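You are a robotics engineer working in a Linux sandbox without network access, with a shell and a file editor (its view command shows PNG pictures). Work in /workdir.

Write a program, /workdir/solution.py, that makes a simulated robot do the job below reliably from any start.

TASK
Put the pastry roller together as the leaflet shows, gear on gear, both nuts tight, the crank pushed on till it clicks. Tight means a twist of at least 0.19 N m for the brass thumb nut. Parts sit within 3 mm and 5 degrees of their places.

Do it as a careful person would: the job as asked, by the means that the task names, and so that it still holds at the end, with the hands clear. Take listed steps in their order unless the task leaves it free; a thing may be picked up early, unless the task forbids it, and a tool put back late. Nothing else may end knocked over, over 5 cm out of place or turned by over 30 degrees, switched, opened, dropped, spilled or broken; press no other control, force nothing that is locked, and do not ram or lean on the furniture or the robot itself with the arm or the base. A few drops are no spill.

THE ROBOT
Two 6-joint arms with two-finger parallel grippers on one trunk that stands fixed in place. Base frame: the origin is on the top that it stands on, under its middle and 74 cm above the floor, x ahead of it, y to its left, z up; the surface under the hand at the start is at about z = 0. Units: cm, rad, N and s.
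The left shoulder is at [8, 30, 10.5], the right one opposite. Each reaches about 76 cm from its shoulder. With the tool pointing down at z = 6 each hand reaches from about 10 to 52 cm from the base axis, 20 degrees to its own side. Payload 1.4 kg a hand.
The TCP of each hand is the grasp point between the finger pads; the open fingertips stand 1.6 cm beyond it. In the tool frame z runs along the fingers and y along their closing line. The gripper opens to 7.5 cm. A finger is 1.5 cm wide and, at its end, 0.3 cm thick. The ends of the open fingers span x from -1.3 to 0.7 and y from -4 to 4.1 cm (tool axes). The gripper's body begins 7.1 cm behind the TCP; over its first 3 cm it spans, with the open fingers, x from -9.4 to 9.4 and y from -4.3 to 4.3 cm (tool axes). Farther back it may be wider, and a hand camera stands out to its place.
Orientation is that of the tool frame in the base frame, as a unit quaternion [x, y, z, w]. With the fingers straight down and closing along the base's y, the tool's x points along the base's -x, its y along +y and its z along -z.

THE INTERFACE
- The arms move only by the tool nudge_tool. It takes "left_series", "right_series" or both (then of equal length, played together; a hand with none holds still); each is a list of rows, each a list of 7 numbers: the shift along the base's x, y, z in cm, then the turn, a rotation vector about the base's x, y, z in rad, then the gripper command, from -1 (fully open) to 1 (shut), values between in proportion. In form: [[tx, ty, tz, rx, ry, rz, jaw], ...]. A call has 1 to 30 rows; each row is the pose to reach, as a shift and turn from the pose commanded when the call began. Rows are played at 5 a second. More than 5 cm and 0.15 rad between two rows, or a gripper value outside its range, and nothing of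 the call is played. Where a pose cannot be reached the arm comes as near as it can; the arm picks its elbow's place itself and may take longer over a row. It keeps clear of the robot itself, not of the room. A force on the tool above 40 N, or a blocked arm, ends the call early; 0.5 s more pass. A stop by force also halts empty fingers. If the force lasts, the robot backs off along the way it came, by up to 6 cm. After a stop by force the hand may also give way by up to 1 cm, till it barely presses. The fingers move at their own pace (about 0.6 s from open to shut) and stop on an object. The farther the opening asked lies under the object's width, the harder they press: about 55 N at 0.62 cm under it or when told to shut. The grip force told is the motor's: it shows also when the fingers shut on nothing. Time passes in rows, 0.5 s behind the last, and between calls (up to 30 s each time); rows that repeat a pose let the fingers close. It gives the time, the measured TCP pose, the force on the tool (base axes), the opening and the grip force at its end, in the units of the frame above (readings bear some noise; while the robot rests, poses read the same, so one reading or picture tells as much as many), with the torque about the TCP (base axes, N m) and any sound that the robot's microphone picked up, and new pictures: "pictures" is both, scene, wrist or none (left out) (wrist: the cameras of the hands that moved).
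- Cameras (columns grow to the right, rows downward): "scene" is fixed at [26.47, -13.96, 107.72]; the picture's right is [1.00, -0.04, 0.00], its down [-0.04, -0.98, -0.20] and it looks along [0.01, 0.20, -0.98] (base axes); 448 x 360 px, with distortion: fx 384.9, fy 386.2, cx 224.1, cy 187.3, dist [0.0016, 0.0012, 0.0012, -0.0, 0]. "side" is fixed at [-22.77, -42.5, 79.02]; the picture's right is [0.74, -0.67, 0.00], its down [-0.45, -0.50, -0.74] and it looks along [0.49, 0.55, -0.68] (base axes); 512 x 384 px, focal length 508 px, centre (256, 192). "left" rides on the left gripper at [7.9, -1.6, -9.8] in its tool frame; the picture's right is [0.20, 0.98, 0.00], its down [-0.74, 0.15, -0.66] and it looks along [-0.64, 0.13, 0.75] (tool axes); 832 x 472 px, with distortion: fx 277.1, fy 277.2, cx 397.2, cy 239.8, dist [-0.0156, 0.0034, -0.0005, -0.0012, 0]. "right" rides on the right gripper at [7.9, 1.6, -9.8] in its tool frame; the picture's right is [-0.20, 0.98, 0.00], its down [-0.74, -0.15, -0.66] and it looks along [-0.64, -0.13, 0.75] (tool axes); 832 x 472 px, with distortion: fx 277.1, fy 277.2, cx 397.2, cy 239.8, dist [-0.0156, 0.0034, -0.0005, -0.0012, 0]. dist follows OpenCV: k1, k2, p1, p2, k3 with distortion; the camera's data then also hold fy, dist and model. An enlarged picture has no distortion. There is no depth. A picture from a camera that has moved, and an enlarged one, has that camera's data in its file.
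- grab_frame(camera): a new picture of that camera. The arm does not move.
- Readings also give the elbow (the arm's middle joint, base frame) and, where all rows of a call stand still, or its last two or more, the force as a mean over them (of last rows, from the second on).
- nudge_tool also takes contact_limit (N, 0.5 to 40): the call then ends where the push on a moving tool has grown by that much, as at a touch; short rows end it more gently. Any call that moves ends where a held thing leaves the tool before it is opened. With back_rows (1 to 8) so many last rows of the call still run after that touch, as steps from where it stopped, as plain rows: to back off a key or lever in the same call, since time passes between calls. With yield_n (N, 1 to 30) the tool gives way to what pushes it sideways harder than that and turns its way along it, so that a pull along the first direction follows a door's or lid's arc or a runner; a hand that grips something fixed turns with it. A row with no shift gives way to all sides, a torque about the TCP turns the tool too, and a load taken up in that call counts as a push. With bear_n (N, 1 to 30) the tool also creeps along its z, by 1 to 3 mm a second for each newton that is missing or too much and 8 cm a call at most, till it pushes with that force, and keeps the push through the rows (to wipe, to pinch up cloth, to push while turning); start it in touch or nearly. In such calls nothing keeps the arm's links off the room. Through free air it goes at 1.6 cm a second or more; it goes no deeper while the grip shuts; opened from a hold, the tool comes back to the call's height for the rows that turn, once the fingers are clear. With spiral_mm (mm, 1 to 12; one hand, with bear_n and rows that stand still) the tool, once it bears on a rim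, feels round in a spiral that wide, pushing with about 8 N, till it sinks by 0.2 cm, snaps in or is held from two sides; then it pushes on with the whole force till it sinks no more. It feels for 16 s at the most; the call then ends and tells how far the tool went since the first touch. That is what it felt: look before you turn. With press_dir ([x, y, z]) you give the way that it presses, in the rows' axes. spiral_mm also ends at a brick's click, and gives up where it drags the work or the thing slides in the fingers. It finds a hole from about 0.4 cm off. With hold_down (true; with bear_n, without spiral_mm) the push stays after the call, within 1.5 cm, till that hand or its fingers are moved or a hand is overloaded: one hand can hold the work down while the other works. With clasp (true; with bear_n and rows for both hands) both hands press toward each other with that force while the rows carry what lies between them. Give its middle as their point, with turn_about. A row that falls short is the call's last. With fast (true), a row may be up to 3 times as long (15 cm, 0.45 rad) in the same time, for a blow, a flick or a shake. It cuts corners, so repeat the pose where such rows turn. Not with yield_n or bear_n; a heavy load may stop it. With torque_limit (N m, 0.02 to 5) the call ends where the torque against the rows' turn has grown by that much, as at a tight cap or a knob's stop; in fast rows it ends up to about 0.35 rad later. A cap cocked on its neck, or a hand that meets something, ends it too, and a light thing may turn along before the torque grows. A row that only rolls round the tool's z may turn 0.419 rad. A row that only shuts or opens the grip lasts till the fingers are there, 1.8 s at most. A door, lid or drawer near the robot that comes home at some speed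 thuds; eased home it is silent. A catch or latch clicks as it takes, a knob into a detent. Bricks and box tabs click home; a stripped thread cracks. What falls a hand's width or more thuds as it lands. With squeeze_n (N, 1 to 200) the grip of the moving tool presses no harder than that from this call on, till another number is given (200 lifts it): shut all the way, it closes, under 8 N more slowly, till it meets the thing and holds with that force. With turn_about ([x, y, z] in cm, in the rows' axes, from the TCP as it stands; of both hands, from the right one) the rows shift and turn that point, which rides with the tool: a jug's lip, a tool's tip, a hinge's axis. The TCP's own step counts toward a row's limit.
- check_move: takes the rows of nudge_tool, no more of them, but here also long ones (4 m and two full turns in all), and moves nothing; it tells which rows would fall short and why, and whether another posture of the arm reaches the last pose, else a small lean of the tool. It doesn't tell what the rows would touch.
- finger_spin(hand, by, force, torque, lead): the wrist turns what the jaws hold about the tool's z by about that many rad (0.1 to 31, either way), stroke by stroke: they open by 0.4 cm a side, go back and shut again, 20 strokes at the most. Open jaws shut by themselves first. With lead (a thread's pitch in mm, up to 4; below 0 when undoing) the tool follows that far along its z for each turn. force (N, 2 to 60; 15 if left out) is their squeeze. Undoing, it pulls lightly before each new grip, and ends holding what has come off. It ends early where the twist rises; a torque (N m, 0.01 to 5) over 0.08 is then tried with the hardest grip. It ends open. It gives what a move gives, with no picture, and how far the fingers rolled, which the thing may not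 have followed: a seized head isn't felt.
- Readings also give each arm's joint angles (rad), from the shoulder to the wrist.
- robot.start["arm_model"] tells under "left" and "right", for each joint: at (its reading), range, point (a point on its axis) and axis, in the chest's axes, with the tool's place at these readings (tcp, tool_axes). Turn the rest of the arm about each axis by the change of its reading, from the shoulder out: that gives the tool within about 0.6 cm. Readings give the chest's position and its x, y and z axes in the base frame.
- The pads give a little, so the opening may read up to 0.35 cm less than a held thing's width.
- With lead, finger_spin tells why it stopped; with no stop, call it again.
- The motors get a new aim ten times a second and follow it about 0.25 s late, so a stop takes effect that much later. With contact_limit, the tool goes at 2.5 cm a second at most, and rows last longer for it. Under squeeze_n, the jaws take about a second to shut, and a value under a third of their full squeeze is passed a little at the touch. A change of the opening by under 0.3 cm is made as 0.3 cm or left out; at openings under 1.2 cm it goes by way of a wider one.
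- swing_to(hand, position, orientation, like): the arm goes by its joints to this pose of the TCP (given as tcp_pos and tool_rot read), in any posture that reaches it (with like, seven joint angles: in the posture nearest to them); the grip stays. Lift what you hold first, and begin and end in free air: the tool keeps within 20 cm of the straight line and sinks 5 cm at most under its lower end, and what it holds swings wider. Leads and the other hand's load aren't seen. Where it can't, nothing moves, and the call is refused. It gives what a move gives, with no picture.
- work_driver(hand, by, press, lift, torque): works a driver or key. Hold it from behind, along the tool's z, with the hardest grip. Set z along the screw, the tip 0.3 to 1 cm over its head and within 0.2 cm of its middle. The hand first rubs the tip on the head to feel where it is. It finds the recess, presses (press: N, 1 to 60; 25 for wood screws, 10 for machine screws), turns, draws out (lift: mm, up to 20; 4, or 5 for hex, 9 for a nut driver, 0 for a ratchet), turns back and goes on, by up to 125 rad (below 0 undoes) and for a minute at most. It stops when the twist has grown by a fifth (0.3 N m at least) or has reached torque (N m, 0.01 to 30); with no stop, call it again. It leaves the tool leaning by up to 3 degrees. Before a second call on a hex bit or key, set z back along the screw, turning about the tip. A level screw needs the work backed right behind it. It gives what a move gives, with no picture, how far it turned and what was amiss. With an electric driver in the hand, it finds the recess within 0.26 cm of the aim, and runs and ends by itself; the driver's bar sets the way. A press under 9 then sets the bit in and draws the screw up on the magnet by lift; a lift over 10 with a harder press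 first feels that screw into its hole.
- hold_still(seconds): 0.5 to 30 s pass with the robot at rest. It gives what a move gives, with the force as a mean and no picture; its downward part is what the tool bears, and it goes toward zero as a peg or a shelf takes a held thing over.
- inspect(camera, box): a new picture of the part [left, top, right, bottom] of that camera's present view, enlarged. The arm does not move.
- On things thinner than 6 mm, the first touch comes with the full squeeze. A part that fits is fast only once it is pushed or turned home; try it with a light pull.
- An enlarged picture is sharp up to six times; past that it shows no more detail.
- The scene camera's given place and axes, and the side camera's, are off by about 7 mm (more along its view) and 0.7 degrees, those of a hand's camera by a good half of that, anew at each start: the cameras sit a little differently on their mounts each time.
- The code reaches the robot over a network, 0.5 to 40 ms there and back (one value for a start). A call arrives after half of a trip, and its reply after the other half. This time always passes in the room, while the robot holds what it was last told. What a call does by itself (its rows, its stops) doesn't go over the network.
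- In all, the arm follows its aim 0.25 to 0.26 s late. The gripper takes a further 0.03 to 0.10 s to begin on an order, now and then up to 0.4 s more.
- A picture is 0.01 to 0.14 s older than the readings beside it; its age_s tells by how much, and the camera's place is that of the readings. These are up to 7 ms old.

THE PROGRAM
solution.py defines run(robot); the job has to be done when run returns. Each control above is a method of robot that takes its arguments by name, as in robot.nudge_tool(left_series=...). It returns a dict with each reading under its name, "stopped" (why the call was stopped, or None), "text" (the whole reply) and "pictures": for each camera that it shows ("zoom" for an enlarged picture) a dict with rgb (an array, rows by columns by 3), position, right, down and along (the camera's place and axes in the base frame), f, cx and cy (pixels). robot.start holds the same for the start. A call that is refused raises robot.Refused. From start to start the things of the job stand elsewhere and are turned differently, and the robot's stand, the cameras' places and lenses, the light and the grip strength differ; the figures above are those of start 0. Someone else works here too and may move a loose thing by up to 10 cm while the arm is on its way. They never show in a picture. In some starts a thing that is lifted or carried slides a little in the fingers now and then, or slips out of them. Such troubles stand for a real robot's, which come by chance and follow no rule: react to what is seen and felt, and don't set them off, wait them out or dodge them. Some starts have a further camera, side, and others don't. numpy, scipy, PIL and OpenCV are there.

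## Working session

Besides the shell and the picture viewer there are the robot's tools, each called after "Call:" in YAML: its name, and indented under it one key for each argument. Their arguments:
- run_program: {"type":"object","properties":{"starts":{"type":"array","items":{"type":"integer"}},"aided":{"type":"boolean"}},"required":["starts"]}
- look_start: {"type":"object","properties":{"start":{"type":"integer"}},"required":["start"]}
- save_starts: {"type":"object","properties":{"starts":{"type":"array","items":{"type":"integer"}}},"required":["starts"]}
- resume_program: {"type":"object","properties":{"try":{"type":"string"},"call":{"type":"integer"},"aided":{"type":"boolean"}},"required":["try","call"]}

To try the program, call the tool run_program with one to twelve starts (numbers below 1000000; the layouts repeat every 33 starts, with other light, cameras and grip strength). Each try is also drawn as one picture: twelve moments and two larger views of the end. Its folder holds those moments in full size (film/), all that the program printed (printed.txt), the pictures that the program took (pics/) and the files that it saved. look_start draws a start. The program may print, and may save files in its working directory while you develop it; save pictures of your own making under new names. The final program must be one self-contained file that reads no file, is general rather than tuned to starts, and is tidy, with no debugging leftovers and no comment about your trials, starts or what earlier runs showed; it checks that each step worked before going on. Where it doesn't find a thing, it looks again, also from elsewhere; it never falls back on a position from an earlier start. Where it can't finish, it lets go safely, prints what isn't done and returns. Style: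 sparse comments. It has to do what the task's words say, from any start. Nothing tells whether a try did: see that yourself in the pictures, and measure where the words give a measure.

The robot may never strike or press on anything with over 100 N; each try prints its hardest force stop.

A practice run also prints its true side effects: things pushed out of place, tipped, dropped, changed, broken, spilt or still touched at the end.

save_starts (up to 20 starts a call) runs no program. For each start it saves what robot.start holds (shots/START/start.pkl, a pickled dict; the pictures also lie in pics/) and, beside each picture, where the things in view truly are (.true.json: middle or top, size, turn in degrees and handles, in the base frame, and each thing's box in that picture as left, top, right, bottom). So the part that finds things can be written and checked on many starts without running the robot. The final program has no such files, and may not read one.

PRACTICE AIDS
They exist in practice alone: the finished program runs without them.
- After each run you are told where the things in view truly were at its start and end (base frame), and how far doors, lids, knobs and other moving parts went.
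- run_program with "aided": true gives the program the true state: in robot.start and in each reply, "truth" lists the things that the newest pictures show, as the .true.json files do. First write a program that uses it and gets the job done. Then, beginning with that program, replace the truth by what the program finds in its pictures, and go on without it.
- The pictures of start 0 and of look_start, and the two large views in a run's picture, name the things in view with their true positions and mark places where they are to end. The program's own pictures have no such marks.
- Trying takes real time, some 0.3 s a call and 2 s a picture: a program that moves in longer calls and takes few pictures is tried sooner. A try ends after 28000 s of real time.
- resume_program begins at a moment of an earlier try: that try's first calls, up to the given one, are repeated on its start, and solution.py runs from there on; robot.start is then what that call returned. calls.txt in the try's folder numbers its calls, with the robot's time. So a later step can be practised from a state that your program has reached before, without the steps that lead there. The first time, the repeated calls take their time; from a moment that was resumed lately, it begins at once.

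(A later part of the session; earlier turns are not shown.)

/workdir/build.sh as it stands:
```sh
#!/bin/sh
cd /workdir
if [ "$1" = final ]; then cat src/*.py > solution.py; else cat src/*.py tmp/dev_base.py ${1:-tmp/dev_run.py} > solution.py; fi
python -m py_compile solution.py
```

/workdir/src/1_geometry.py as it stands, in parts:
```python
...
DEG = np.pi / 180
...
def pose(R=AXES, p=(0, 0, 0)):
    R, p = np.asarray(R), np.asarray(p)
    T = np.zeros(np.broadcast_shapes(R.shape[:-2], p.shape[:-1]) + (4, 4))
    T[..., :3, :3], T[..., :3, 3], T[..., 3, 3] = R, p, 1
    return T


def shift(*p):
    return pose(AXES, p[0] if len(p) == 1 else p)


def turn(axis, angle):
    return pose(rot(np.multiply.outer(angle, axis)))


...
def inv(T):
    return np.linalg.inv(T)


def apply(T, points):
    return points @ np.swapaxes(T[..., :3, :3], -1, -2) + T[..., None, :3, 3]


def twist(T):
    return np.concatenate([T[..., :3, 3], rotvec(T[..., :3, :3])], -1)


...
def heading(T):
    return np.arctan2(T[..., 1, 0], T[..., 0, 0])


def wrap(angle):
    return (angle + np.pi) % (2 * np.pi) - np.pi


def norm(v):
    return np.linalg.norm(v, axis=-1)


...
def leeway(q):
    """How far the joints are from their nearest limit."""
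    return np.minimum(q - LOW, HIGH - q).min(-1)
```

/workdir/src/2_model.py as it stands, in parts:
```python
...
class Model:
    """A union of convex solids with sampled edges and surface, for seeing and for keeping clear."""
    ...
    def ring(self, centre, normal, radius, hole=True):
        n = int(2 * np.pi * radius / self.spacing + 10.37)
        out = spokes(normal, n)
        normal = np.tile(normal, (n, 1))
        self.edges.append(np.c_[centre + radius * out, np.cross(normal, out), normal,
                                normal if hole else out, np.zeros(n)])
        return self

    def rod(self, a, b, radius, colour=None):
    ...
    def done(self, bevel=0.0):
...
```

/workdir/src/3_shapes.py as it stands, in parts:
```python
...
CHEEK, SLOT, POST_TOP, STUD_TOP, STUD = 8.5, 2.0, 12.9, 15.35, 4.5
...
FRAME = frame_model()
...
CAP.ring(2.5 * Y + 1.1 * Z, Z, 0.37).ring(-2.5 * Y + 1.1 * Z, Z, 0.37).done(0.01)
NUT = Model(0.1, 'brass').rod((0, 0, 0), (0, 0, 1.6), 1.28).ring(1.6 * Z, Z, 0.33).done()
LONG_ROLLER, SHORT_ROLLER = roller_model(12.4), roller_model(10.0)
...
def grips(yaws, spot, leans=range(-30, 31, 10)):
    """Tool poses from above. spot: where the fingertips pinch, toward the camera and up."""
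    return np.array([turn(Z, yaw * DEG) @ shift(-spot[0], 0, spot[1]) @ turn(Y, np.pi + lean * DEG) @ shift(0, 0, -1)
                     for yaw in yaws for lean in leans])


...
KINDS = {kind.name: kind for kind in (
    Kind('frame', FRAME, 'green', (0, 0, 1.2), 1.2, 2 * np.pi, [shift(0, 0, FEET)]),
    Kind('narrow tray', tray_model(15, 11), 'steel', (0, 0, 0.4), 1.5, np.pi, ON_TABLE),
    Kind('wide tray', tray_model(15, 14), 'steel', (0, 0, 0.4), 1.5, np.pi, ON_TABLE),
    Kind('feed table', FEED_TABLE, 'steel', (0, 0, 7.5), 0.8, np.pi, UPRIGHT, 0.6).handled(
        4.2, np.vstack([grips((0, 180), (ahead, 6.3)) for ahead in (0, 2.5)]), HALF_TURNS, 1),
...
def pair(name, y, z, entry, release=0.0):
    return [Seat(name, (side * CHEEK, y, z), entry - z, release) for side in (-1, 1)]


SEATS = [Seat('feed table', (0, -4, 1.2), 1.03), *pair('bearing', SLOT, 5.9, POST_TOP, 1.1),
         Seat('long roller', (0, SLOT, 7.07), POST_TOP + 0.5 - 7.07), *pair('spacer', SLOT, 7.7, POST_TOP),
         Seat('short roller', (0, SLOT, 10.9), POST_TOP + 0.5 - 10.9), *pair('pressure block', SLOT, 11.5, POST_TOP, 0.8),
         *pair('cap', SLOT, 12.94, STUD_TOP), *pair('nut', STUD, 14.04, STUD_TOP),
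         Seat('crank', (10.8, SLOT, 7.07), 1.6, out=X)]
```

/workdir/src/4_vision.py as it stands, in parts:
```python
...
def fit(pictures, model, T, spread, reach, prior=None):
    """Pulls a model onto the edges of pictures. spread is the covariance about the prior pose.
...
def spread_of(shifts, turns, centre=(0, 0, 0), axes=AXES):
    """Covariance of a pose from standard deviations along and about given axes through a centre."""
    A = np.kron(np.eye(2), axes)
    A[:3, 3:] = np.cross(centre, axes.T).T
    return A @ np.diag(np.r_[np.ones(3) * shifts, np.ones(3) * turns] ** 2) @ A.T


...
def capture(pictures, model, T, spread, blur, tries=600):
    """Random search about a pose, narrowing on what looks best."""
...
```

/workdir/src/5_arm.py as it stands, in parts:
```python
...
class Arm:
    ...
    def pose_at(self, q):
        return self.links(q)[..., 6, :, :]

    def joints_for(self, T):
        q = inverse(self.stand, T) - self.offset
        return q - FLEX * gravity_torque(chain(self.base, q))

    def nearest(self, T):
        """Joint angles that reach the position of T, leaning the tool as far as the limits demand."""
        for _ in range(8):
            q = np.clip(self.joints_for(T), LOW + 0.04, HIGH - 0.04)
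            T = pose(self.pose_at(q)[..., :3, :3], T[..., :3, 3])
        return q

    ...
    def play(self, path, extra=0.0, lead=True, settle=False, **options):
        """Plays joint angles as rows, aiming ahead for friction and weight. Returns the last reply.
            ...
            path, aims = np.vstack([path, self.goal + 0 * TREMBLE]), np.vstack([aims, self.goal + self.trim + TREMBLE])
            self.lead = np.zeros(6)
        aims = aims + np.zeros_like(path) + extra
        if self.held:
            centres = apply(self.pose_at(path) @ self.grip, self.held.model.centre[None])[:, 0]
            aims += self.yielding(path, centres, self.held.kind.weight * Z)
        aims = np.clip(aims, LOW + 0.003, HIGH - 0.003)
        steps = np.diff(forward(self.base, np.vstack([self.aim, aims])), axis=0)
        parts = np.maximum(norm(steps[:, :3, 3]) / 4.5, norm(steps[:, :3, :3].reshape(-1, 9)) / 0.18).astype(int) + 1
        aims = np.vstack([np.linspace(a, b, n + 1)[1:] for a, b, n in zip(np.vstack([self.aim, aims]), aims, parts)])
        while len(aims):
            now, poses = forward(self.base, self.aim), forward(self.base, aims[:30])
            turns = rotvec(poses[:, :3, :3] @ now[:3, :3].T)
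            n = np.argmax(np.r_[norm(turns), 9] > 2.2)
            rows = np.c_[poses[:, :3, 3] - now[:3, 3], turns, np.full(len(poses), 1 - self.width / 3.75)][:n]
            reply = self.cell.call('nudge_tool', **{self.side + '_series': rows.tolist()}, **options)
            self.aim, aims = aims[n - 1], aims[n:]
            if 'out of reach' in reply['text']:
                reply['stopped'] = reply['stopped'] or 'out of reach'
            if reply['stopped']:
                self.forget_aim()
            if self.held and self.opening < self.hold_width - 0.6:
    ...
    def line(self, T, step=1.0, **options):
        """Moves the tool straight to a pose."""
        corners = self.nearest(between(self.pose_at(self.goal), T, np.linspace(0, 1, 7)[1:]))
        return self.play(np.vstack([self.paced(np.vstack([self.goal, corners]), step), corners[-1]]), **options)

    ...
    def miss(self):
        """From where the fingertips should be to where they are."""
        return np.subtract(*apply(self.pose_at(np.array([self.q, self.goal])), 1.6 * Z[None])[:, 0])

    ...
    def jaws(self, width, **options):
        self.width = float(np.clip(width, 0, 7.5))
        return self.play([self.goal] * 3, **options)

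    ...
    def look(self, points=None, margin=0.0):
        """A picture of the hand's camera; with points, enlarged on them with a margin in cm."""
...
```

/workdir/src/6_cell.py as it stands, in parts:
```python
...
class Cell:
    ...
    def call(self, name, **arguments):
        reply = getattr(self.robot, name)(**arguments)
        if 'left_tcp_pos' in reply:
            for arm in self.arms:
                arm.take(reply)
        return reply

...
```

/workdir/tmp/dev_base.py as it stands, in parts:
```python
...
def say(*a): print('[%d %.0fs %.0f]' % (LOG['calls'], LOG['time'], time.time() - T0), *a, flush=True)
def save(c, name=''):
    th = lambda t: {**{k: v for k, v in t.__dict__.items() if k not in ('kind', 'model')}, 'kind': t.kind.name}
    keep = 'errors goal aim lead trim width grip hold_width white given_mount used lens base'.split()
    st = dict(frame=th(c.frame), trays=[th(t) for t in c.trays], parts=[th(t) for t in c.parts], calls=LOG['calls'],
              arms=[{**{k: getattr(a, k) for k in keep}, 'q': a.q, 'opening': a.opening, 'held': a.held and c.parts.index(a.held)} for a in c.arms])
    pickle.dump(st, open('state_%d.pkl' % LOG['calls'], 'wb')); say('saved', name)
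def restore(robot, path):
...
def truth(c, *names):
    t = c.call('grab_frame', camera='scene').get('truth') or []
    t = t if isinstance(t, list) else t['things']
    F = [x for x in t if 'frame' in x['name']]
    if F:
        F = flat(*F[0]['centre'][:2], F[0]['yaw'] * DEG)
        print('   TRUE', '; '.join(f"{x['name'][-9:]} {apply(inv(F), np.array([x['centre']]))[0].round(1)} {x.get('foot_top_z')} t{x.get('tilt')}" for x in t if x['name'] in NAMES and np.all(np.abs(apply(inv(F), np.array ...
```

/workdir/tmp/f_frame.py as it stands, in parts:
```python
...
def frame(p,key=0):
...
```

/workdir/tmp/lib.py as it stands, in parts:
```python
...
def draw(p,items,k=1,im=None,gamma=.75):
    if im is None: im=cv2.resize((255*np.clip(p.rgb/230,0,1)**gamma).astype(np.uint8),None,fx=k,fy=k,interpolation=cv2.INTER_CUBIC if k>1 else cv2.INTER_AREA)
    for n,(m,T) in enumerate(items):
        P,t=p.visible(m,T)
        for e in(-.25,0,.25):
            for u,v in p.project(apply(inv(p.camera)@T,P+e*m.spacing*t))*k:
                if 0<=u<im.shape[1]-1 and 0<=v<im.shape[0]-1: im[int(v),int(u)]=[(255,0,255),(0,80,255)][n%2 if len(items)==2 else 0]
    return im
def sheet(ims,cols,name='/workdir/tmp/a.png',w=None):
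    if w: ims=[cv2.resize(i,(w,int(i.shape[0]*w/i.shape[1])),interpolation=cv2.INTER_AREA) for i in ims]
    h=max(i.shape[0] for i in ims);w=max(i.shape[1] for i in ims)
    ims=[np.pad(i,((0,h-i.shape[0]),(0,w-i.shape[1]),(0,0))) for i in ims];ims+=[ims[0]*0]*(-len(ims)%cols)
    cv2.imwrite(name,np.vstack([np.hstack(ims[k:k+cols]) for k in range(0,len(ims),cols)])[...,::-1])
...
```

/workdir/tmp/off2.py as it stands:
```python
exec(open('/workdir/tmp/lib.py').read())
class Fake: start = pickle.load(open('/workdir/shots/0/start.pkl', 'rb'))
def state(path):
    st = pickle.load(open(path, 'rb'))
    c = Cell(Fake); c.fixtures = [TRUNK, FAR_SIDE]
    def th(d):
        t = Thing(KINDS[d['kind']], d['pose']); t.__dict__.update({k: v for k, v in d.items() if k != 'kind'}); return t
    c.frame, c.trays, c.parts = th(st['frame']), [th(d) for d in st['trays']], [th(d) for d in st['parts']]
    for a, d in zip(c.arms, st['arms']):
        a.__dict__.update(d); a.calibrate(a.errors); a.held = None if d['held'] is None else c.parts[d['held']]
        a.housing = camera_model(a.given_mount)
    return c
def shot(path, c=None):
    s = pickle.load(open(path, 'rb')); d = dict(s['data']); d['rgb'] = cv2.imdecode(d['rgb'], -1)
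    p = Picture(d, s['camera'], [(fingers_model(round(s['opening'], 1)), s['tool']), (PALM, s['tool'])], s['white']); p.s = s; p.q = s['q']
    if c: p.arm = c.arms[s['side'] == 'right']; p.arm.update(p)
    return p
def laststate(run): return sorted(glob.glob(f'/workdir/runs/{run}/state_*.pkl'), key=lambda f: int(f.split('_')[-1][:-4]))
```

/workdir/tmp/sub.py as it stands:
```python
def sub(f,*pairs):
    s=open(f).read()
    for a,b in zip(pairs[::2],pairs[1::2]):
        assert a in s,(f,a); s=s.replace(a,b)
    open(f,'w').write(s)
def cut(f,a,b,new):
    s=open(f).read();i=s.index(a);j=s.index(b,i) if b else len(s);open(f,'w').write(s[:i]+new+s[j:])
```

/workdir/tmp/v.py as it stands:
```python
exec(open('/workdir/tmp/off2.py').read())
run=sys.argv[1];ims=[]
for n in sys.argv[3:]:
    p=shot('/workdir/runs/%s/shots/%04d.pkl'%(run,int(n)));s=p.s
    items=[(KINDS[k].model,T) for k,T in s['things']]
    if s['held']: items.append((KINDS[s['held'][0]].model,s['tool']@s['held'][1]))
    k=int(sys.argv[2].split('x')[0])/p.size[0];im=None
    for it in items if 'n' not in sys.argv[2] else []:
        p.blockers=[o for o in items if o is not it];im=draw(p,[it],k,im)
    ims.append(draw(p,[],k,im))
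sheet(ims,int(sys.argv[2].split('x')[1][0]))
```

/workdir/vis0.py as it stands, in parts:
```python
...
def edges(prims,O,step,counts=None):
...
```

```bash
cd /workdir && grep -v "learn" runs/024_start0/printed.txt | cut -c1-420; ls runs/024_start0/shots
```

```text
[528 0s 0] FETCH nut left [0.   0.34 1.87] [-0.   -0.24 -0.97] [  0.   0. -15.] False cpu 0.1
[531 1310s 8] confirm nut 0.01 0.1 [-0.02 -0.25  0.04  0.    0.    0.  ]
[531 1310s 8] the nut is not where it was
[535 1321s 18] confirm nut 0.66 1.03 [ 0.03  0.04  0.09  0.    0.   -0.02]
[535 1321s 19] found nut [40.93 37.32  1.26] 1.0058617954084044
[535 1321s 19] FETCH nut left [-0.17  0.3   1.87] [ 0.12 -0.21 -0.97] [  0.   0. -45.] False cpu 0.0
[537 1325s 23] confirm nut 0.81 0.84 [ 0.17 -0.44 -0.36  0.   -0.   -0.01]
[539 1330s 29] gripped 2.46 [0.02 0.03 0.13]
[540 1330s 30] see_held 0.92 [ 0.03 -0.02  0.05 -0.24 -0.23  0.01]
[541 1332s 32] [356. 236.]
[544 1341s 45] see_held 0.64 [ 0.03 -0.03 -0.03  0.11  0.08  0.01]
[544 1341s 45] see_frame 0.39 [ 0.11  0.2  -0.04 -0.33  0.08 -0.77]
[546 1345s 51] see_held 0.66 [-0.01  0.01  0.   -0.03 -0.03 -0.  ]
[546 1345s 51] see_frame 0.63 [-0.12  0.12  0.01  0.03 -0.    0.42]
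[549 1355s 64] before [ 0.02 -0.04  1.61 -0.05 -0.03  0.08]
[550 1359s 69] 1.2 [-0.09 -0.08  1.22 -0.09  0.07  0.07] [-0.07  0.13  1.64 -0.    0.   -0.02] [1.5, -2.1, 0.4]
[551 1363s 79] 0.9 [-0.19 -0.14  1.01 -0.33  0.43 -0.21] [ 0.19 -0.68  1.93  0.26  0.1   0.05] [-0.5, 0.3, -0.9]
[552 1366s 92] 0.6 [-0.18 -0.15  1.01 -0.9   0.62 -0.02] [ 1.32 -1.54  1.08  0.47  0.38  0.02] [1.2, -1.4, 2.5]
[553 1366s 92] see_held 0.67 [-0.    0.01  0.01  0.04 -0.06 -0.  ]
[553 1366s 92] see_frame 0.67 [-0.03  0.1   0.04 -0.07 -0.08  0.23]
[553 1366s 92] [-0.15 -0.24  0.97 -0.8   0.63 -0.25]
     [{'name': 'brass thumb nut', 'centre': [21.9, 5.7, 16.4], 'size': [2.6, 2.6, 1.6], 'yaw': -30.0, 'tilt': 1, 'foot_top_z': [15.6, 17.2]}]
[554 1366s 93] saved 
[556 1373s 116] stroke 0 [ 0.04  0.    0.99 -0.4   0.28 -0.2 ] [ 0.75 -2.34  1.48  0.59  0.23  0.02] [-2.9, 1.8, -1.8] [0.03, -0.06, 0.06] 55.5 2.46
[561 1384s 128] nut 0.23698881779466824 [ 0.13 -0.04  1.08 -0.   -0.    0.  ]
     [{'name': 'brass thumb nut', 'centre': [22.2, 5.9, 15.7], 'size': [2.6, 2.6, 1.6], 'yaw': -148.0, 'tilt': 0, 'foot_top_z': [14.9, 16.5]}]
[563 1386s 133] 2.5 15.3
[565 1393s 163] stroke 1 [ 0.14 -0.11  1.04 -0.84 -0.2   0.37] [ 1.59 -1.63  1.24  0.4   0.49 -0.12] [-4.2, 4.2, 0.2] [-0.03, -0.05, 0.03] 14.9 2.5
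[570 1404s 177] nut 0.24018746873936303 [ 0.04 -0.05  1.07 -0.    0.    0.  ]
     [{'name': 'brass thumb nut', 'centre': [22.2, 5.9, 15.7], 'size': [2.6, 2.6, 1.6], 'yaw': 103.0, 'tilt': 0, 'foot_top_z': [14.9, 16.5]}]
[572 1406s 182] 2.5 9.7
[574 1412s 211] stroke 2 [ 0.26 -0.13  1.05 -0.71 -0.44  0.44] [-0.12 -0.57 -0.44  0.    0.06 -0.06] [-3.5, 2.1, 1.0] [-0.03, -0.08, 0.1] 9.6 2.5
[579 1424s 224] nut 0.2221378038043656 [ 0.03 -0.06  1.01  0.   -0.    0.  ]
     [{'name': 'brass thumb nut', 'centre': [22.2, 5.9, 15.6], 'size': [2.6, 2.6, 1.6], 'yaw': -9.0, 'tilt': 0, 'foot_top_z': [14.8, 16.4]}]
[581 1425s 229] 2.5 14.7
[583 1432s 259] stroke 3 [ 0.15 -0.15  1.2  -0.95  0.02  0.39] [ 0.28 -1.18 -0.7   0.21  0.14 -0.07] [-2.4, 2.8, 0.2] [0.0, -0.05, 0.07] 16.0 2.5
[588 1443s 273] nut 0.23890723600674799 [ 0.1  -0.1   0.98  0.   -0.   -0.  ]
     [{'name': 'brass thumb nut', 'centre': [22.2, 5.9, 15.6], 'size': [2.6, 2.6, 1.6], 'yaw': -122.0, 'tilt': 0, 'foot_top_z': [14.8, 16.4]}]
[590 1445s 278] 2.53 15.9
[592 1452s 311] stroke 4 [ 0.24 -0.14  1.04 -0.7  -0.19  0.03] [-0.28 -1.89  0.4   0.36  0.05  0.02] [-2.4, 3.1, 0.2] [-0.04, -0.07, 0.08] 15.4 2.53
[597 1463s 326] nut 0.2423773133767268 [ 0.02 -0.04  0.97 -0.   -0.   -0.  ]
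     [{'name': 'brass thumb nut', 'centre': [22.2, 5.9, 15.6], 'size': [2.6, 2.6, 1.6], 'yaw': 127.0, 'tilt': 0, 'foot_top_z': [14.8, 16.4]}]
[599 1464s 331] 2.5 9.8
   TRUE cer block [-8.5  1.9  9.9] [8.0, 11.8] t0; cer block [8.6 2.1 9.9] [8.0, 11.8] t0; ure block [ 8.5  1.9 12.5] [11.8, 13.3] t0; ure block [-8.5  1.9 12.5] [11.8, 13.3] t0; le roller [0.6 2.  7.4] [5.3, 9.5] t90; le roller [-0.7  2.  11.2] [9.1, 13.3] t90; eed table [ 0.  -4.1  5.3] [1.5, 9.0] t0; cheek cap [ 8.6  2.1 13.8] [13.3, 14.4] t0; cheek cap [-8.5  2.1 13.8] [13.3, 14.4] t0; thumb nut [-8.5  4.4 15.6] 
[602 1467s 335] saved 
0531.pkl
0533.pkl
0535.pkl
0537.pkl
0540.pkl
0544.pkl
0546.pkl
0553.pkl
0561.pkl
0570.pkl
0579.pkl
0588.pkl
0597.pkl
```

```bash
cd /workdir && python tmp/v.py 024_start0 620x2 537 540 553 597
```

```text
(no output)
```

View /workdir/tmp/a.png

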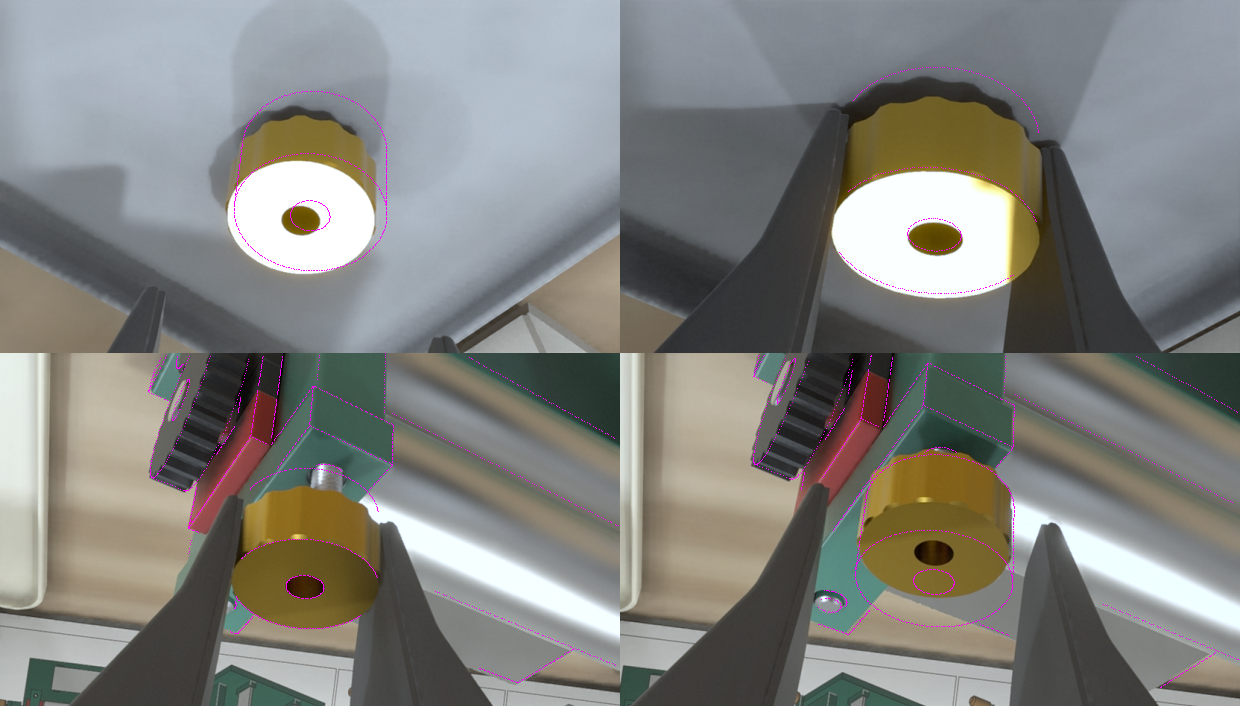

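```bash
cd /workdir && cat > tmp/t8.py <<'E'
exec(open('/workdir/tmp/off2.py').read())
ims=[]
for n in (561,570,579,588,597):
    p=shot('runs/024_start0/shots/%04d.pkl'%n); th=p.s['things']; F=th[0][1]; seat=SEATS[11]
    others=[(KINDS[k].model,T) for k,T in th[1:] if k!='nut']
    N0=F@seat.pose@shift(0,0,.5)
    p.blockers=others+[(NUT,N0)]
    sp=spread_of((.15,.15,.1),(.25*DEG,.25*DEG,.5*DEG),seat.pose[:3,3])
    T,_,f=fit([p],FRAME,F,sp,.15); d=twist(inv(F@seat.pose)@T@seat.pose)
    p.blockers=[]
    res=[]
    for r in (1.2,1.23,1.26,1.29,1.32):
        m=Model(.1,'brass').rod((0,0,1.5),(0,0,1.6),r).ring(1.6*Z,Z,.33).done(); m.edges=m.edges[(m.edges[:,2]>1.59)&(m.edges[:,12]==0)]
        N=T@seat.pose@shift(0,0,.5)
        N,_,g=fit([p],m,N,spread_of((.3,.3,.3),(.1*DEG,.1*DEG,1e-3)),.2)
        res.append((r,round(g,2),twist(inv(T@seat.pose)@N)[:3]))
    print(n,round(f,2),d[:3]);[print('   ',*r) for r in res]
    N=T@seat.pose@shift(0,0,.52)
    m=Model(.1,'brass').rod((0,0,.4),(0,0,1.6),1.26).rod((0,0,0),(0,0,.5),.7).ring(1.6*Z,Z,.33).done()
    ims.append(draw(p,[(m,N)],620/p.size[0]))
sheet(ims[:4],2)
E
OMP_NUM_THREADS=1 python tmp/t8.py
```

```text
561 0.6 [ 0.073  0.057 -0.029]
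    1.2 0.75 [-0.097  0.193  0.861]
    1.23 0.84 [ 0.021 -0.046  0.649]
    1.26 0.85 [ 0.138 -0.281  0.44 ]
    1.29 0.79 [ 0.254 -0.516  0.231]
    1.32 0.7 [ 0.376 -0.763  0.012]
570 0.58 [-0.001  0.016 -0.048]
    1.2 0.75 [-0.095  0.194  0.835]
    1.23 0.83 [ 0.023 -0.045  0.622]
    1.26 0.85 [ 0.142 -0.285  0.409]
    1.29 0.77 [ 0.259 -0.521  0.199]
    1.32 0.69 [ 0.382 -0.768 -0.021]
579 0.6 [-0.017  0.005  0.051]
    1.2 0.77 [-0.105  0.255  0.721]
    1.23 0.86 [0.011 0.018 0.507]
    1.26 0.87 [ 0.128 -0.22   0.293]
    1.29 0.81 [ 0.245 -0.457  0.078]
    1.32 0.72 [ 0.366 -0.704 -0.145]
588 0.59 [ 0.004  0.028 -0.026]
    1.2 0.76 [-0.041  0.134  0.732]
    1.23 0.84 [ 0.078 -0.105  0.516]
    1.26 0.86 [ 0.196 -0.342  0.302]
    1.29 0.79 [ 0.312 -0.575  0.091]
    1.32 0.71 [ 0.434 -0.822 -0.131]
597 0.58 [-0.014 -0.005  0.042]
    1.2 0.77 [-0.1    0.255  0.661]
    1.23 0.87 [0.018 0.012 0.441]
    1.26 0.86 [ 0.132 -0.222  0.229]
    1.29 0.79 [ 0.251 -0.467  0.007]
    1.32 0.71 [ 0.369 -0.709 -0.212]
```

View /workdir/tmp/a.png

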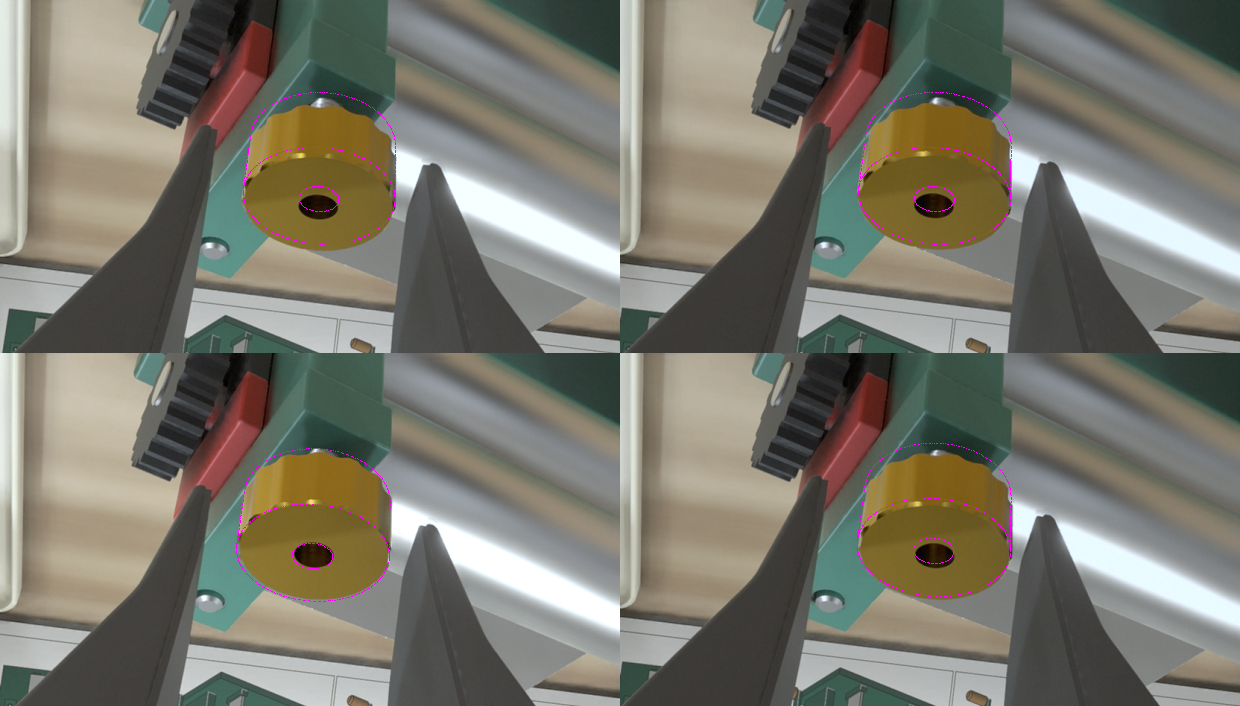

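```bash
cd /workdir && python - <<'E'
exec(open('tmp/sub.py').read())
sub('src/3_shapes.py', "NUT = Model(0.1, 'brass').rod((0, 0, 0), (0, 0, 1.6), 1.28).ring(1.6 * Z, Z, 0.33).done()",
 "NUT = Model(0.1, 'brass').rod((0, 0, 0.5), (0, 0, 1.6), 1.235).rod((0, 0, 0), (0, 0, 0.6), 0.7)\nNUT.ring(1.6 * Z, Z, 0.33).done()",
 "*pair('nut', STUD, 14.04, STUD_TOP)", "*pair('nut', STUD, 14.04, STUD_TOP, 0.55)")
sub('src/5_arm.py', """        parts = np.maximum(norm(steps[:, :3, 3]) / 4.5, norm(steps[:, :3, :3].reshape(-1, 9)) / 0.18).astype(int) + 1
""", """        sizes = np.maximum(norm(steps[:, :3, 3]) / 4.5, norm(steps[:, :3, :3].reshape(-1, 9)) / 0.18)
        parts = (sizes / (3 if options.get('fast') else 1)).astype(int) + 1
""", "n = np.argmax(np.r_[norm(turns), 9] > 2.2)", "n = np.argmax(np.r_[norm(turns), 9] > 2.8)")
E
cat > tmp/x1.py <<'E'

def swing(arm, T, hold):
    yaws = np.arange(360, -360, -4) * DEG
    good = leeway(arm.joints_for(T @ turn(Z, yaws) @ hold)) > 0.05
    runs = [list(g) for k, g in itertools.groupby(range(len(yaws)), lambda i: good[i]) if k]
    return yaws[max(runs, key=len)]

def nut_truth(c):
    t = c.call('grab_frame', camera='scene').get('truth') or []
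    t = t if isinstance(t, list) else t['things']
    return [(x['centre'], x['yaw']) for x in t if 'nut' in x['name'] and x['centre'][2] > 5]

def see_nut(c, arm, seat, out):
    T = c.frame.pose @ seat.pose @ shift(0, 0, out)
    picture = arm.look(apply(T, NUT.points), 1.5)
    sp = spread_of((.05, .05, .3), (.3 * DEG, .3 * DEG, 1e-3))
    N, _, found = fit([picture], NUT, capture([picture], NUT, T, sp, .2, 100), sp, .15, T)
    return found, twist(inv(c.frame.pose @ seat.pose) @ N)[:3]

def run(robot):
    c = restore(robot, '/workdir/runs/024_start0/state_602.pkl')
    arm, seat = c.arms[0], SEATS[11]
    hold = KINDS['nut'].grips[0]
    T = c.frame.pose @ seat.pose @ shift(0, 0, .25)
    yaws = swing(arm, T, hold); say(yaws[[0, -1]] / DEG)
    yaws = np.linspace(yaws[0], yaws[-1], 8)
    path = arm.nearest(T @ turn(Z, yaws) @ hold)
    down = arm.nearest(T @ shift(0, 0, -.15) @ turn(Z, yaws) @ hold)
    arm.width = 3.6
    arm.line(shift(0, 0, 3) @ arm.pose_at(path[0])); arm.line(arm.pose_at(path[0]), settle=True)
    for n in range(22):
        arm.width = 2.35
        arm.play([arm.goal] * 2 + list(down[1:]) + [down[-1]], fast=True)
        tq = arm.reading['wrist_torque']
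        say('stroke', n, tq, arm.reading['force'], arm.reading['finger_force'], arm.opening, (arm.goal - arm.q) * 1000, arm.miss())
        arm.width = 3.6
        arm.play([arm.goal] * 2 + list(path[::-1][1:]), fast=True)
        say('     back', arm.miss(), nut_truth(c), see_nut(c, arm, seat, .3) if n % 3 == 0 or tq[2] > .2 else '')
        if tq[2] > .2: break
    save(c)
    say(see_nut(c, arm, seat, .1))
    arm.play(path[1], settle=True)
    arm.jaws(0)
    for d in np.arange(2, 80, 2):
        arm.play(arm.nearest(T @ turn(Z, yaws[1] - d * DEG) @ hold), lead=False)
        say(d, arm.reading['wrist_torque'], round(wrap(heading((arm.tool @ inv(hold))) - heading(T) - yaws[1]) / DEG, 1), nut_truth(c) if d % 6 == 0 else '')
        if arm.reading['wrist_torque'][2] > 1.3: break
    arm.jaws(3.6); arm.line(shift(0, 0, 3) @ arm.tool)
    truth(c); save(c)
E
./build.sh tmp/x1.py
```

```text
(no output)
```

Call:
resume_program:
  try: "024_start0"
  call: 602
  aided: true

```text
start 0: the program ran to its end; ended at 1677 s after 157 calls; force stops 0; side effects: none; picture: runs/025_start0/film.png
truly, at the start (base frame, cm): dough roller frame middle [37.4, 11.5, 7.8], turned -179.0 degrees; brass bearing middle [24.0, 43.4, 1.3], turned -90.0 degrees; brass bearing middle [30.8, 43.4, 1.3], turned -90.0 degrees; spacer block middle [24.0, 37.0, 2.3], turned -90.0 degrees; spacer block middle [30.8, 37.0, 2.3], turned -90.0 degrees; pressure block middle [24.0, 30.6, 1.1], turned -90.0 degrees; pressure block middle [30.8, 30.6, 1.1], turned -90.0 degrees; long-axle roller middle [30.3, -18.1, 2.3], turned 172.0 degrees; short-axle roller middle [23.5, -15.9, 2.3], turned 171.0 degrees; feed table middle [41.5, -14.1, 4.2], turned -98.0 degrees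; cheek cap middle [41.5, 43.6, 1.0], turned -90.0 degrees; cheek cap middle [41.5, 37.8, 1.0], turned -90.0 degrees; crank middle [38.8, -26.9, 1.5], turned -8.0 degrees; brass thumb nut middle [38.0, 31.0, 1.2], turned -90.0 degrees; brass thumb nut middle [44.5, 31.0, 1.2], turned -90.0 degrees; grey tray middle [34.5, 37.0, 0.6], turned -90.0 degrees
truly, at the end (base frame, cm): dough roller frame middle [29.5, 12.1, 7.8], turned 68.0 degrees; brass bearing middle [30.8, 20.7, 7.1], turned -112.0 degrees; spacer block middle [24.5, 4.9, 9.9], turned -112.0 degrees; spacer block middle [30.8, 20.8, 9.9], turned -112.0 degrees; pressure block middle [30.9, 20.7, 12.5], turned -112.0 degrees; pressure block middle [24.4, 4.9, 12.5], turned -112.0 degrees; long-axle roller middle [27.9, 13.4, 7.4], turned -21.0 degrees; short-axle roller middle [27.4, 12.2, 11.2], turned -21.0 degrees; feed table middle [33.3, 10.6, 5.3], turned -112.0 degrees; cheek cap middle [30.8, 20.8, 13.8], turned -111.0 degrees; cheek cap middle [24.4, 5.0, 13.8], turned -112.0 degrees; crank middle [38.7, -26.9, 1.5], turned -8.0 degrees; brass thumb nut middle [40.8, 36.8, 1.2], turned -87.0 degrees; brass thumb nut middle [22.2, 5.9, 15.1], turned 163.0 degrees; yellow t-shirt middle [21.2, -50.0, 2.2], its own corners (two of the hem, then the upper outer ends) [[16.1, -52.3, 0.3], [21.6, -49.4, 0.2], [24.4, -56.2, 0.1], [16.8, -38.5, 0.2]], the middle of its top edge [25.7, -46.5, 0.2], 22% lying open; cream tray middle [32.2, -18.3, 0.6], turned -98.0 degrees
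[22.2, 5.9, 15.1], -173.0)]
[709 1649s 790] 8 [0.14, 0.01, 0.28] -5.9 
[710 1649s 793] 10 [0.0, -0.06, 0.23] -8.4 
[712 1650s 797] 12 [-0.08, -0.05, 0.25] -10.0 [([22.2, 5.9, 15.1], -173.0)]
[713 1651s 800] 14 [-0.07, -0.01, 0.28] -11.8 
[714 1652s 804] 16 [-0.1, 0.07, 0.34] -13.3 
[716 1652s 807] 18 [-0.2, 0.01, 0.4] -15.3 [([22.2, 5.9, 15.1], -176.0)]
[717 1653s 811] 20 [-0.13, -0.03, 0.41] -17.1 
[718 1654s 814] 22 [-0.09, -0.05, 0.46] -18.8 
[720 1654s 818] 24 [-0.02, 0.06, 0.43] -20.7 [([22.2, 5.9, 15.1], 179.0)]
[721 1655s 821] 26 [0.12, -0.08, 0.49] -22.5 
[722 1656s 824] 28 [0.12, -0.03, 0.54] -24.3 
[724 1657s 828] 30 [0.08, -0.01, 0.59] -26.0 [([22.2, 5.9, 15.1], 176.0)]
[725 1657s 831] 32 [0.15, -0.06, 0.56] -27.8 
[726 1658s 835] 34 [0.02, -0.01, 0.6] -29.8 
[728 1659s 839] 36 [0.08, -0.06, 0.63] -32.0 [([22.2, 5.9, 15.1], 171.0)]
[729 1660s 842] 38 [-0.01, 0.01, 0.71] -33.4 
[730 1660s 846] 40 [-0.04, 0.01, 0.66] -35.4 
[732 1661s 850] 42 [0.0, -0.02, 0.8] -36.7 [([22.2, 5.9, 15.1], 168.0)]
[733 1662s 853] 44 [0.06, -0.04, 0.63] -39.4 
[734 1662s 856] 46 [0.01, 0.05, 0.74] -41.4 
[736 1663s 859] 48 [-0.04, 0.09, 0.65] -43.8 [([22.2, 5.9, 15.1], 166.0)]
[737 1664s 862] 50 [0.0, 0.12, 0.53] -45.9 
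[738 1665s 865] 52 [-0.04, 0.01, 0.58] -48.3 
[740 1665s 868] 54 [0.05, 0.07, 0.55] -50.4 [([22.2, 5.9, 15.1], 165.0)]
[741 1666s 871] 56 [0.08, 0.02, 0.46] -52.9 
[742 1667s 874] 58 [0.15, -0.05, 0.31] -55.0 
[744 1668s 877] 60 [0.1, 0.03, 0.39] -57.2 [([22.2, 5.9, 15.1], 165.0)]
[745 1668s 880] 62 [0.03, 0.08, 0.27] -59.4 
[746 1669s 884] 64 [0.07, 0.06, 0.26] -61.3 
[748 1670s 887] 66 [0.1, -0.04, 0.3] -63.6 [([22.2, 5.9, 15.1], 165.0)]
[749 1670s 891] 68 [0.06, -0.02, 0.36] -64.8 
[750 1671s 895] 70 [-0.11, 0.09, 0.47] -66.2 
[752 1672s 899] 72 [-0.08, -0.16, 0.6] -67.7 [([22.2, 5.9, 15.1], 164.0)]
[753 1673s 903] 74 [-0.07, 0.2, 0.65] -69.3 
[754 1673s 906] 76 [-0.07, 0.18, 0.68] -71.2 
[756 1674s 910] 78 [-0.1, 0.08, 0.68] -73.0 [([22.2, 5.9, 15.1], 163.0)]
   TRUE s bearing [8.5 2.  7.1] [6.2, 8.0] t0; cer block [-8.5  1.9  9.9] [8.0, 11.8] t0; cer block [8.6 2.1 9.9] [8.0, 11.8] t0; ure block [ 8.5  1.9 12.5] [11.8, 13.3] t0; ure block [-8.6  2.  12.5] [11.8, 13.2] t0; le roller [0.6 2.  7.4] [5.3, 9.5] t90; le roller [-0.7  2.  11.2] [9.1, 13.3] t90; eed table [ 0.  -4.1  5.3] [1.5, 9.0] t0; cheek cap [ 8.6  2.1 13.8] [13.2, 14.4] t0; cheek cap [-8.5  2.1 13.8] [13.2, 14.3] t0; thumb nut [-8.5  4.4 15.1] [14.3, 15.9] t0
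[759 1677s 915] saved
```

```bash
cd /workdir && grep -v "learn" runs/025_start0/printed.txt | cut -c1-260 | sed 's/np.float64//g'
```

```text
[602 0s 314] [320. 152.]
[606 1481s 344] stroke 0 [-0.05, -0.09, 0.04] [0.7, 0.8, -0.4] 14.4 2.5 [-4.08  3.4   6.99 -4.51 -8.95 -3.9 ] [0.25 0.13 0.27]
[610 1486s 350]      back [ 0.06 -0.03  0.23] [] ((0.7150170947387297), array([-0.03, -0.05,  0.39]))
[612 1490s 370] stroke 1 [-0.02, -0.01, 0.02] [0.8, 0.9, 0.1] 12.8 2.53 [ 0.03  5.89  8.31 -2.95 -7.83  1.74] [0.15 0.03 0.37]
[615 1495s 375]      back [-0.08 -0.06  0.25] [([22.2, 5.9, 15.5], 153.0)] 
[617 1499s 395] stroke 2 [0.01, -0.04, 0.06] [-3.0, 3.7, 1.1] 14.9 2.53 [  0.     7.63   5.79  -2.82 -14.33   0.79] [0.22 0.14 0.35]
[620 1504s 401]      back [-0.   -0.06  0.28] [([22.2, 5.9, 15.4], -14.0)] 
[622 1508s 424] stroke 3 [-0.11, -0.01, 0.06] [-1.9, 2.1, 0.7] 9.2 2.5 [ -2.63   6.17   7.36  -3.42 -14.38  -0.04] [0.3  0.16 0.35]
[626 1513s 430]      back [0.   0.01 0.2 ] [([22.2, 5.9, 15.4], 177.0)] ((0.6628015929996838), array([-0.03, -0.04,  0.28]))
[628 1517s 448] stroke 4 [0.13, 0.05, 0.07] [-2.6, 2.1, -0.4] 15.5 2.53 [ -0.26   3.84   6.13  -1.52 -11.09   6.64] [0.2  0.08 0.26]
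[631 1522s 454]      back [ 0.06 -0.05  0.28] [([22.2, 5.9, 15.3], 10.0)] 
[633 1526s 476] stroke 5 [0.06, -0.02, 0.05] [-1.8, 2.0, 0.6] 9.0 2.5 [ -3.22   6.85   6.2   -4.16 -12.19  -4.53] [0.27 0.17 0.34]
[636 1531s 481]      back [-0.02 -0.1   0.3 ] [([22.2, 5.9, 15.3], -155.0)] 
[638 1536s 502] stroke 6 [0.07, 0.03, 0.06] [-1.9, 2.5, -0.3] 14.9 2.53 [  0.64   6.14   7.74  -2.92 -12.43   6.  ] [0.19 0.09 0.36]
[642 1540s 507]      back [-0.07 -0.12  0.28] [([22.2, 5.9, 15.3], 37.0)] ((0.7146882439409458), array([-0.05, -0.06,  0.13]))
[644 1545s 527] stroke 7 [0.04, 0.08, 0.05] [-1.8, 4.1, -0.3] 9.6 2.5 [ 1.7   8.6   6.64 -0.04 -9.48 10.35] [0.13 0.02 0.4 ]
[647 1549s 533]      back [ 0.02 -0.1   0.22] [([22.2, 5.9, 15.2], -126.0)] 
[649 1554s 552] stroke 8 [0.05, -0.1, -0.02] [-1.7, 2.6, 1.0] 15.5 2.5 [  2.47   4.67   7.31  -3.15 -12.95   3.02] [0.16 0.06 0.31]
[652 1558s 557]      back [-0.07 -0.12  0.3 ] [([22.2, 5.9, 15.2], 66.0)] 
[654 1563s 576] stroke 9 [0.04, -0.05, 0.05] [-2.4, 2.1, -0.3] 9.3 2.5 [  0.16   6.98   7.28  -2.68 -14.47   7.46] [0.22 0.13 0.37]
[658 1568s 582]      back [-0.05 -0.07  0.24] [([22.2, 5.9, 15.1], -95.0)] ((0.6805814316524033), array([-0.  , -0.06,  0.03]))
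[660 1573s 601] stroke 10 [0.01, -0.09, 0.17] [-2.9, 1.6, 0.0] 16.0 2.53 [-2.97  4.03  9.25 -2.59 -0.22 14.17] [0.1  0.   0.34]
[663 1577s 606]      back [ 0.   -0.14  0.22] [([22.2, 5.9, 15.1], -168.0)] 
[665 1582s 625] stroke 11 [-0.03, -0.02, 0.17] [-0.2, 1.0, 0.1] 15.6 2.53 [-0.42  3.89  6.57  1.72 -0.31 21.45] [ 0.05 -0.06  0.27]
[668 1586s 630]      back [-0.03 -0.15  0.29] [([22.2, 5.9, 15.1], -168.0)] 
[670 1591s 649] stroke 12 [-0.08, -0.14, 0.19] [-2.8, 2.1, -0.6] 15.1 2.53 [ 1.84  4.49  6.33  1.78 -0.24 21.9 ] [-0.01 -0.09  0.28]
[674 1595s 655]      back [-0.04 -0.19  0.29] [([22.2, 5.9, 15.1], -169.0)] ((0.7099074722389191), array([-0.05, -0.07, -0.02]))
[676 1600s 674] stroke 13 [-0.07, -0.14, 0.19] [-2.3, 1.6, 0.0] 13.7 2.53 [ 3.1   1.29 10.23 -1.81 -3.25 24.56] [-0.   -0.07  0.29]
[679 1604s 680]      back [-0.02 -0.23  0.31] [([22.2, 5.9, 15.1], -169.0)] 
[681 1609s 698] stroke 14 [-0.03, -0.15, 0.14] [-2.3, 2.6, 0.2] 14.0 2.53 [ 0.91  1.58 10.76 -4.4  -3.31 14.96] [ 0.05 -0.02  0.31]
[684 1613s 703]      back [-0.04 -0.15  0.22] [([22.2, 5.9, 15.1], -170.0)] 
[686 1618s 721] stroke 15 [-0.05, 0.04, 0.16] [-1.4, 0.9, 0.1] 14.3 2.53 [ 2.77 -0.18 10.51 -2.37  0.62 19.5 ] [-0.04 -0.13  0.26]
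[690 1622s 727]      back [-0.14 -0.18  0.28] [([22.2, 5.9, 15.1], -170.0)] ((0.7073492928282523), array([-0.01, -0.09, -0.  ]))
[692 1627s 744] stroke 16 [-0.02, -0.1, 0.15] [-2.9, 2.5, -0.2] 14.2 2.53 [ 1.6   2.11  8.89 -0.21 -0.82 23.25] [ 0.01 -0.09  0.28]
[695 1632s 749]      back [-0.09 -0.16  0.31] [([22.2, 5.9, 15.1], -171.0)] 
[697 1636s 765] stroke 17 [0.04, -0.07, 0.21] [-1.1, -0.4, 1.1] 14.7 2.53 [ 0.76  2.26  8.74 -0.89 -0.93 19.68] [ 0.03 -0.07  0.28]
[701 1641s 771]      back [-0.11 -0.22  0.22] [([22.2, 5.9, 15.1], -171.0)] ((0.7113353789404826), array([-0.04, -0.08, -0.02]))
[701 1641s 771] saved 
[702 1641s 771] ((0.7155648947574884), array([-0.03, -0.06, -0.03]))
[705 1646s 781] 2 [0.11, 0.06, 0.22] -0.4 
[706 1647s 783] 4 [-0.09, -0.02, 0.34] -1.9 
[708 1648s 787] 6 [-0.03, 0.01, 0.28] -3.8 [([22.2, 5.9, 15.1], -173.0)]
[709 1649s 790] 8 [0.14, 0.01, 0.28] -5.9 
[710 1649s 793] 10 [0.0, -0.06, 0.23] -8.4 
[712 1650s 797] 12 [-0.08, -0.05, 0.25] -10.0 [([22.2, 5.9, 15.1], -173.0)]
[713 1651s 800] 14 [-0.07, -0.01, 0.28] -11.8 
[714 1652s 804] 16 [-0.1, 0.07, 0.34] -13.3 
[716 1652s 807] 18 [-0.2, 0.01, 0.4] -15.3 [([22.2, 5.9, 15.1], -176.0)]
[717 1653s 811] 20 [-0.13, -0.03, 0.41] -17.1 
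[718 1654s 814] 22 [-0.09, -0.05, 0.46] -18.8 
[720 1654s 818] 24 [-0.02, 0.06, 0.43] -20.7 [([22.2, 5.9, 15.1], 179.0)]
[721 1655s 821] 26 [0.12, -0.08, 0.49] -22.5 
[722 1656s 824] 28 [0.12, -0.03, 0.54] -24.3 
[724 1657s 828] 30 [0.08, -0.01, 0.59] -26.0 [([22.2, 5.9, 15.1], 176.0)]
[725 1657s 831] 32 [0.15, -0.06, 0.56] -27.8 
[726 1658s 835] 34 [0.02, -0.01, 0.6] -29.8 
[728 1659s 839] 36 [0.08, -0.06, 0.63] -32.0 [([22.2, 5.9, 15.1], 171.0)]
[729 1660s 842] 38 [-0.01, 0.01, 0.71] -33.4 
[730 1660s 846] 40 [-0.04, 0.01, 0.66] -35.4 
[732 1661s 850] 42 [0.0, -0.02, 0.8] -36.7 [([22.2, 5.9, 15.1], 168.0)]
[733 1662s 853] 44 [0.06, -0.04, 0.63] -39.4 
[734 1662s 856] 46 [0.01, 0.05, 0.74] -41.4 
[736 1663s 859] 48 [-0.04, 0.09, 0.65] -43.8 [([22.2, 5.9, 15.1], 166.0)]
[737 1664s 862] 50 [0.0, 0.12, 0.53] -45.9 
[738 1665s 865] 52 [-0.04, 0.01, 0.58] -48.3 
[740 1665s 868] 54 [0.05, 0.07, 0.55] -50.4 [([22.2, 5.9, 15.1], 165.0)]
[741 1666s 871] 56 [0.08, 0.02, 0.46] -52.9 
[742 1667s 874] 58 [0.15, -0.05, 0.31] -55.0 
[744 1668s 877] 60 [0.1, 0.03, 0.39] -57.2 [([22.2, 5.9, 15.1], 165.0)]
[745 1668s 880] 62 [0.03, 0.08, 0.27] -59.4 
[746 1669s 884] 64 [0.07, 0.06, 0.26] -61.3 
[748 1670s 887] 66 [0.1, -0.04, 0.3] -63.6 [([22.2, 5.9, 15.1], 165.0)]
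[749 1670s 891] 68 [0.06, -0.02, 0.36] -64.8 
[750 1671s 895] 70 [-0.11, 0.09, 0.47] -66.2 
[752 1672s 899] 72 [-0.08, -0.16, 0.6] -67.7 [([22.2, 5.9, 15.1], 164.0)]
[753 1673s 903] 74 [-0.07, 0.2, 0.65] -69.3 
[754 1673s 906] 76 [-0.07, 0.18, 0.68] -71.2 
[756 1674s 910] 78 [-0.1, 0.08, 0.68] -73.0 [([22.2, 5.9, 15.1], 163.0)]
   TRUE s bearing [8.5 2.  7.1] [6.2, 8.0] t0; cer block [-8.5  1.9  9.9] [8.0, 11.8] t0; cer block [8.6 2.1 9.9] [8.0, 11.8] t0; ure block [ 8.5  1.9 12.5] [11.8, 13.3] t0; ure block [-8.6  2.  12.5] [11.8, 13.2] t0; le roller [0.6 2.  7.4] [5.3, 9.5] t90; le
[759 1677s 915] saved 
```

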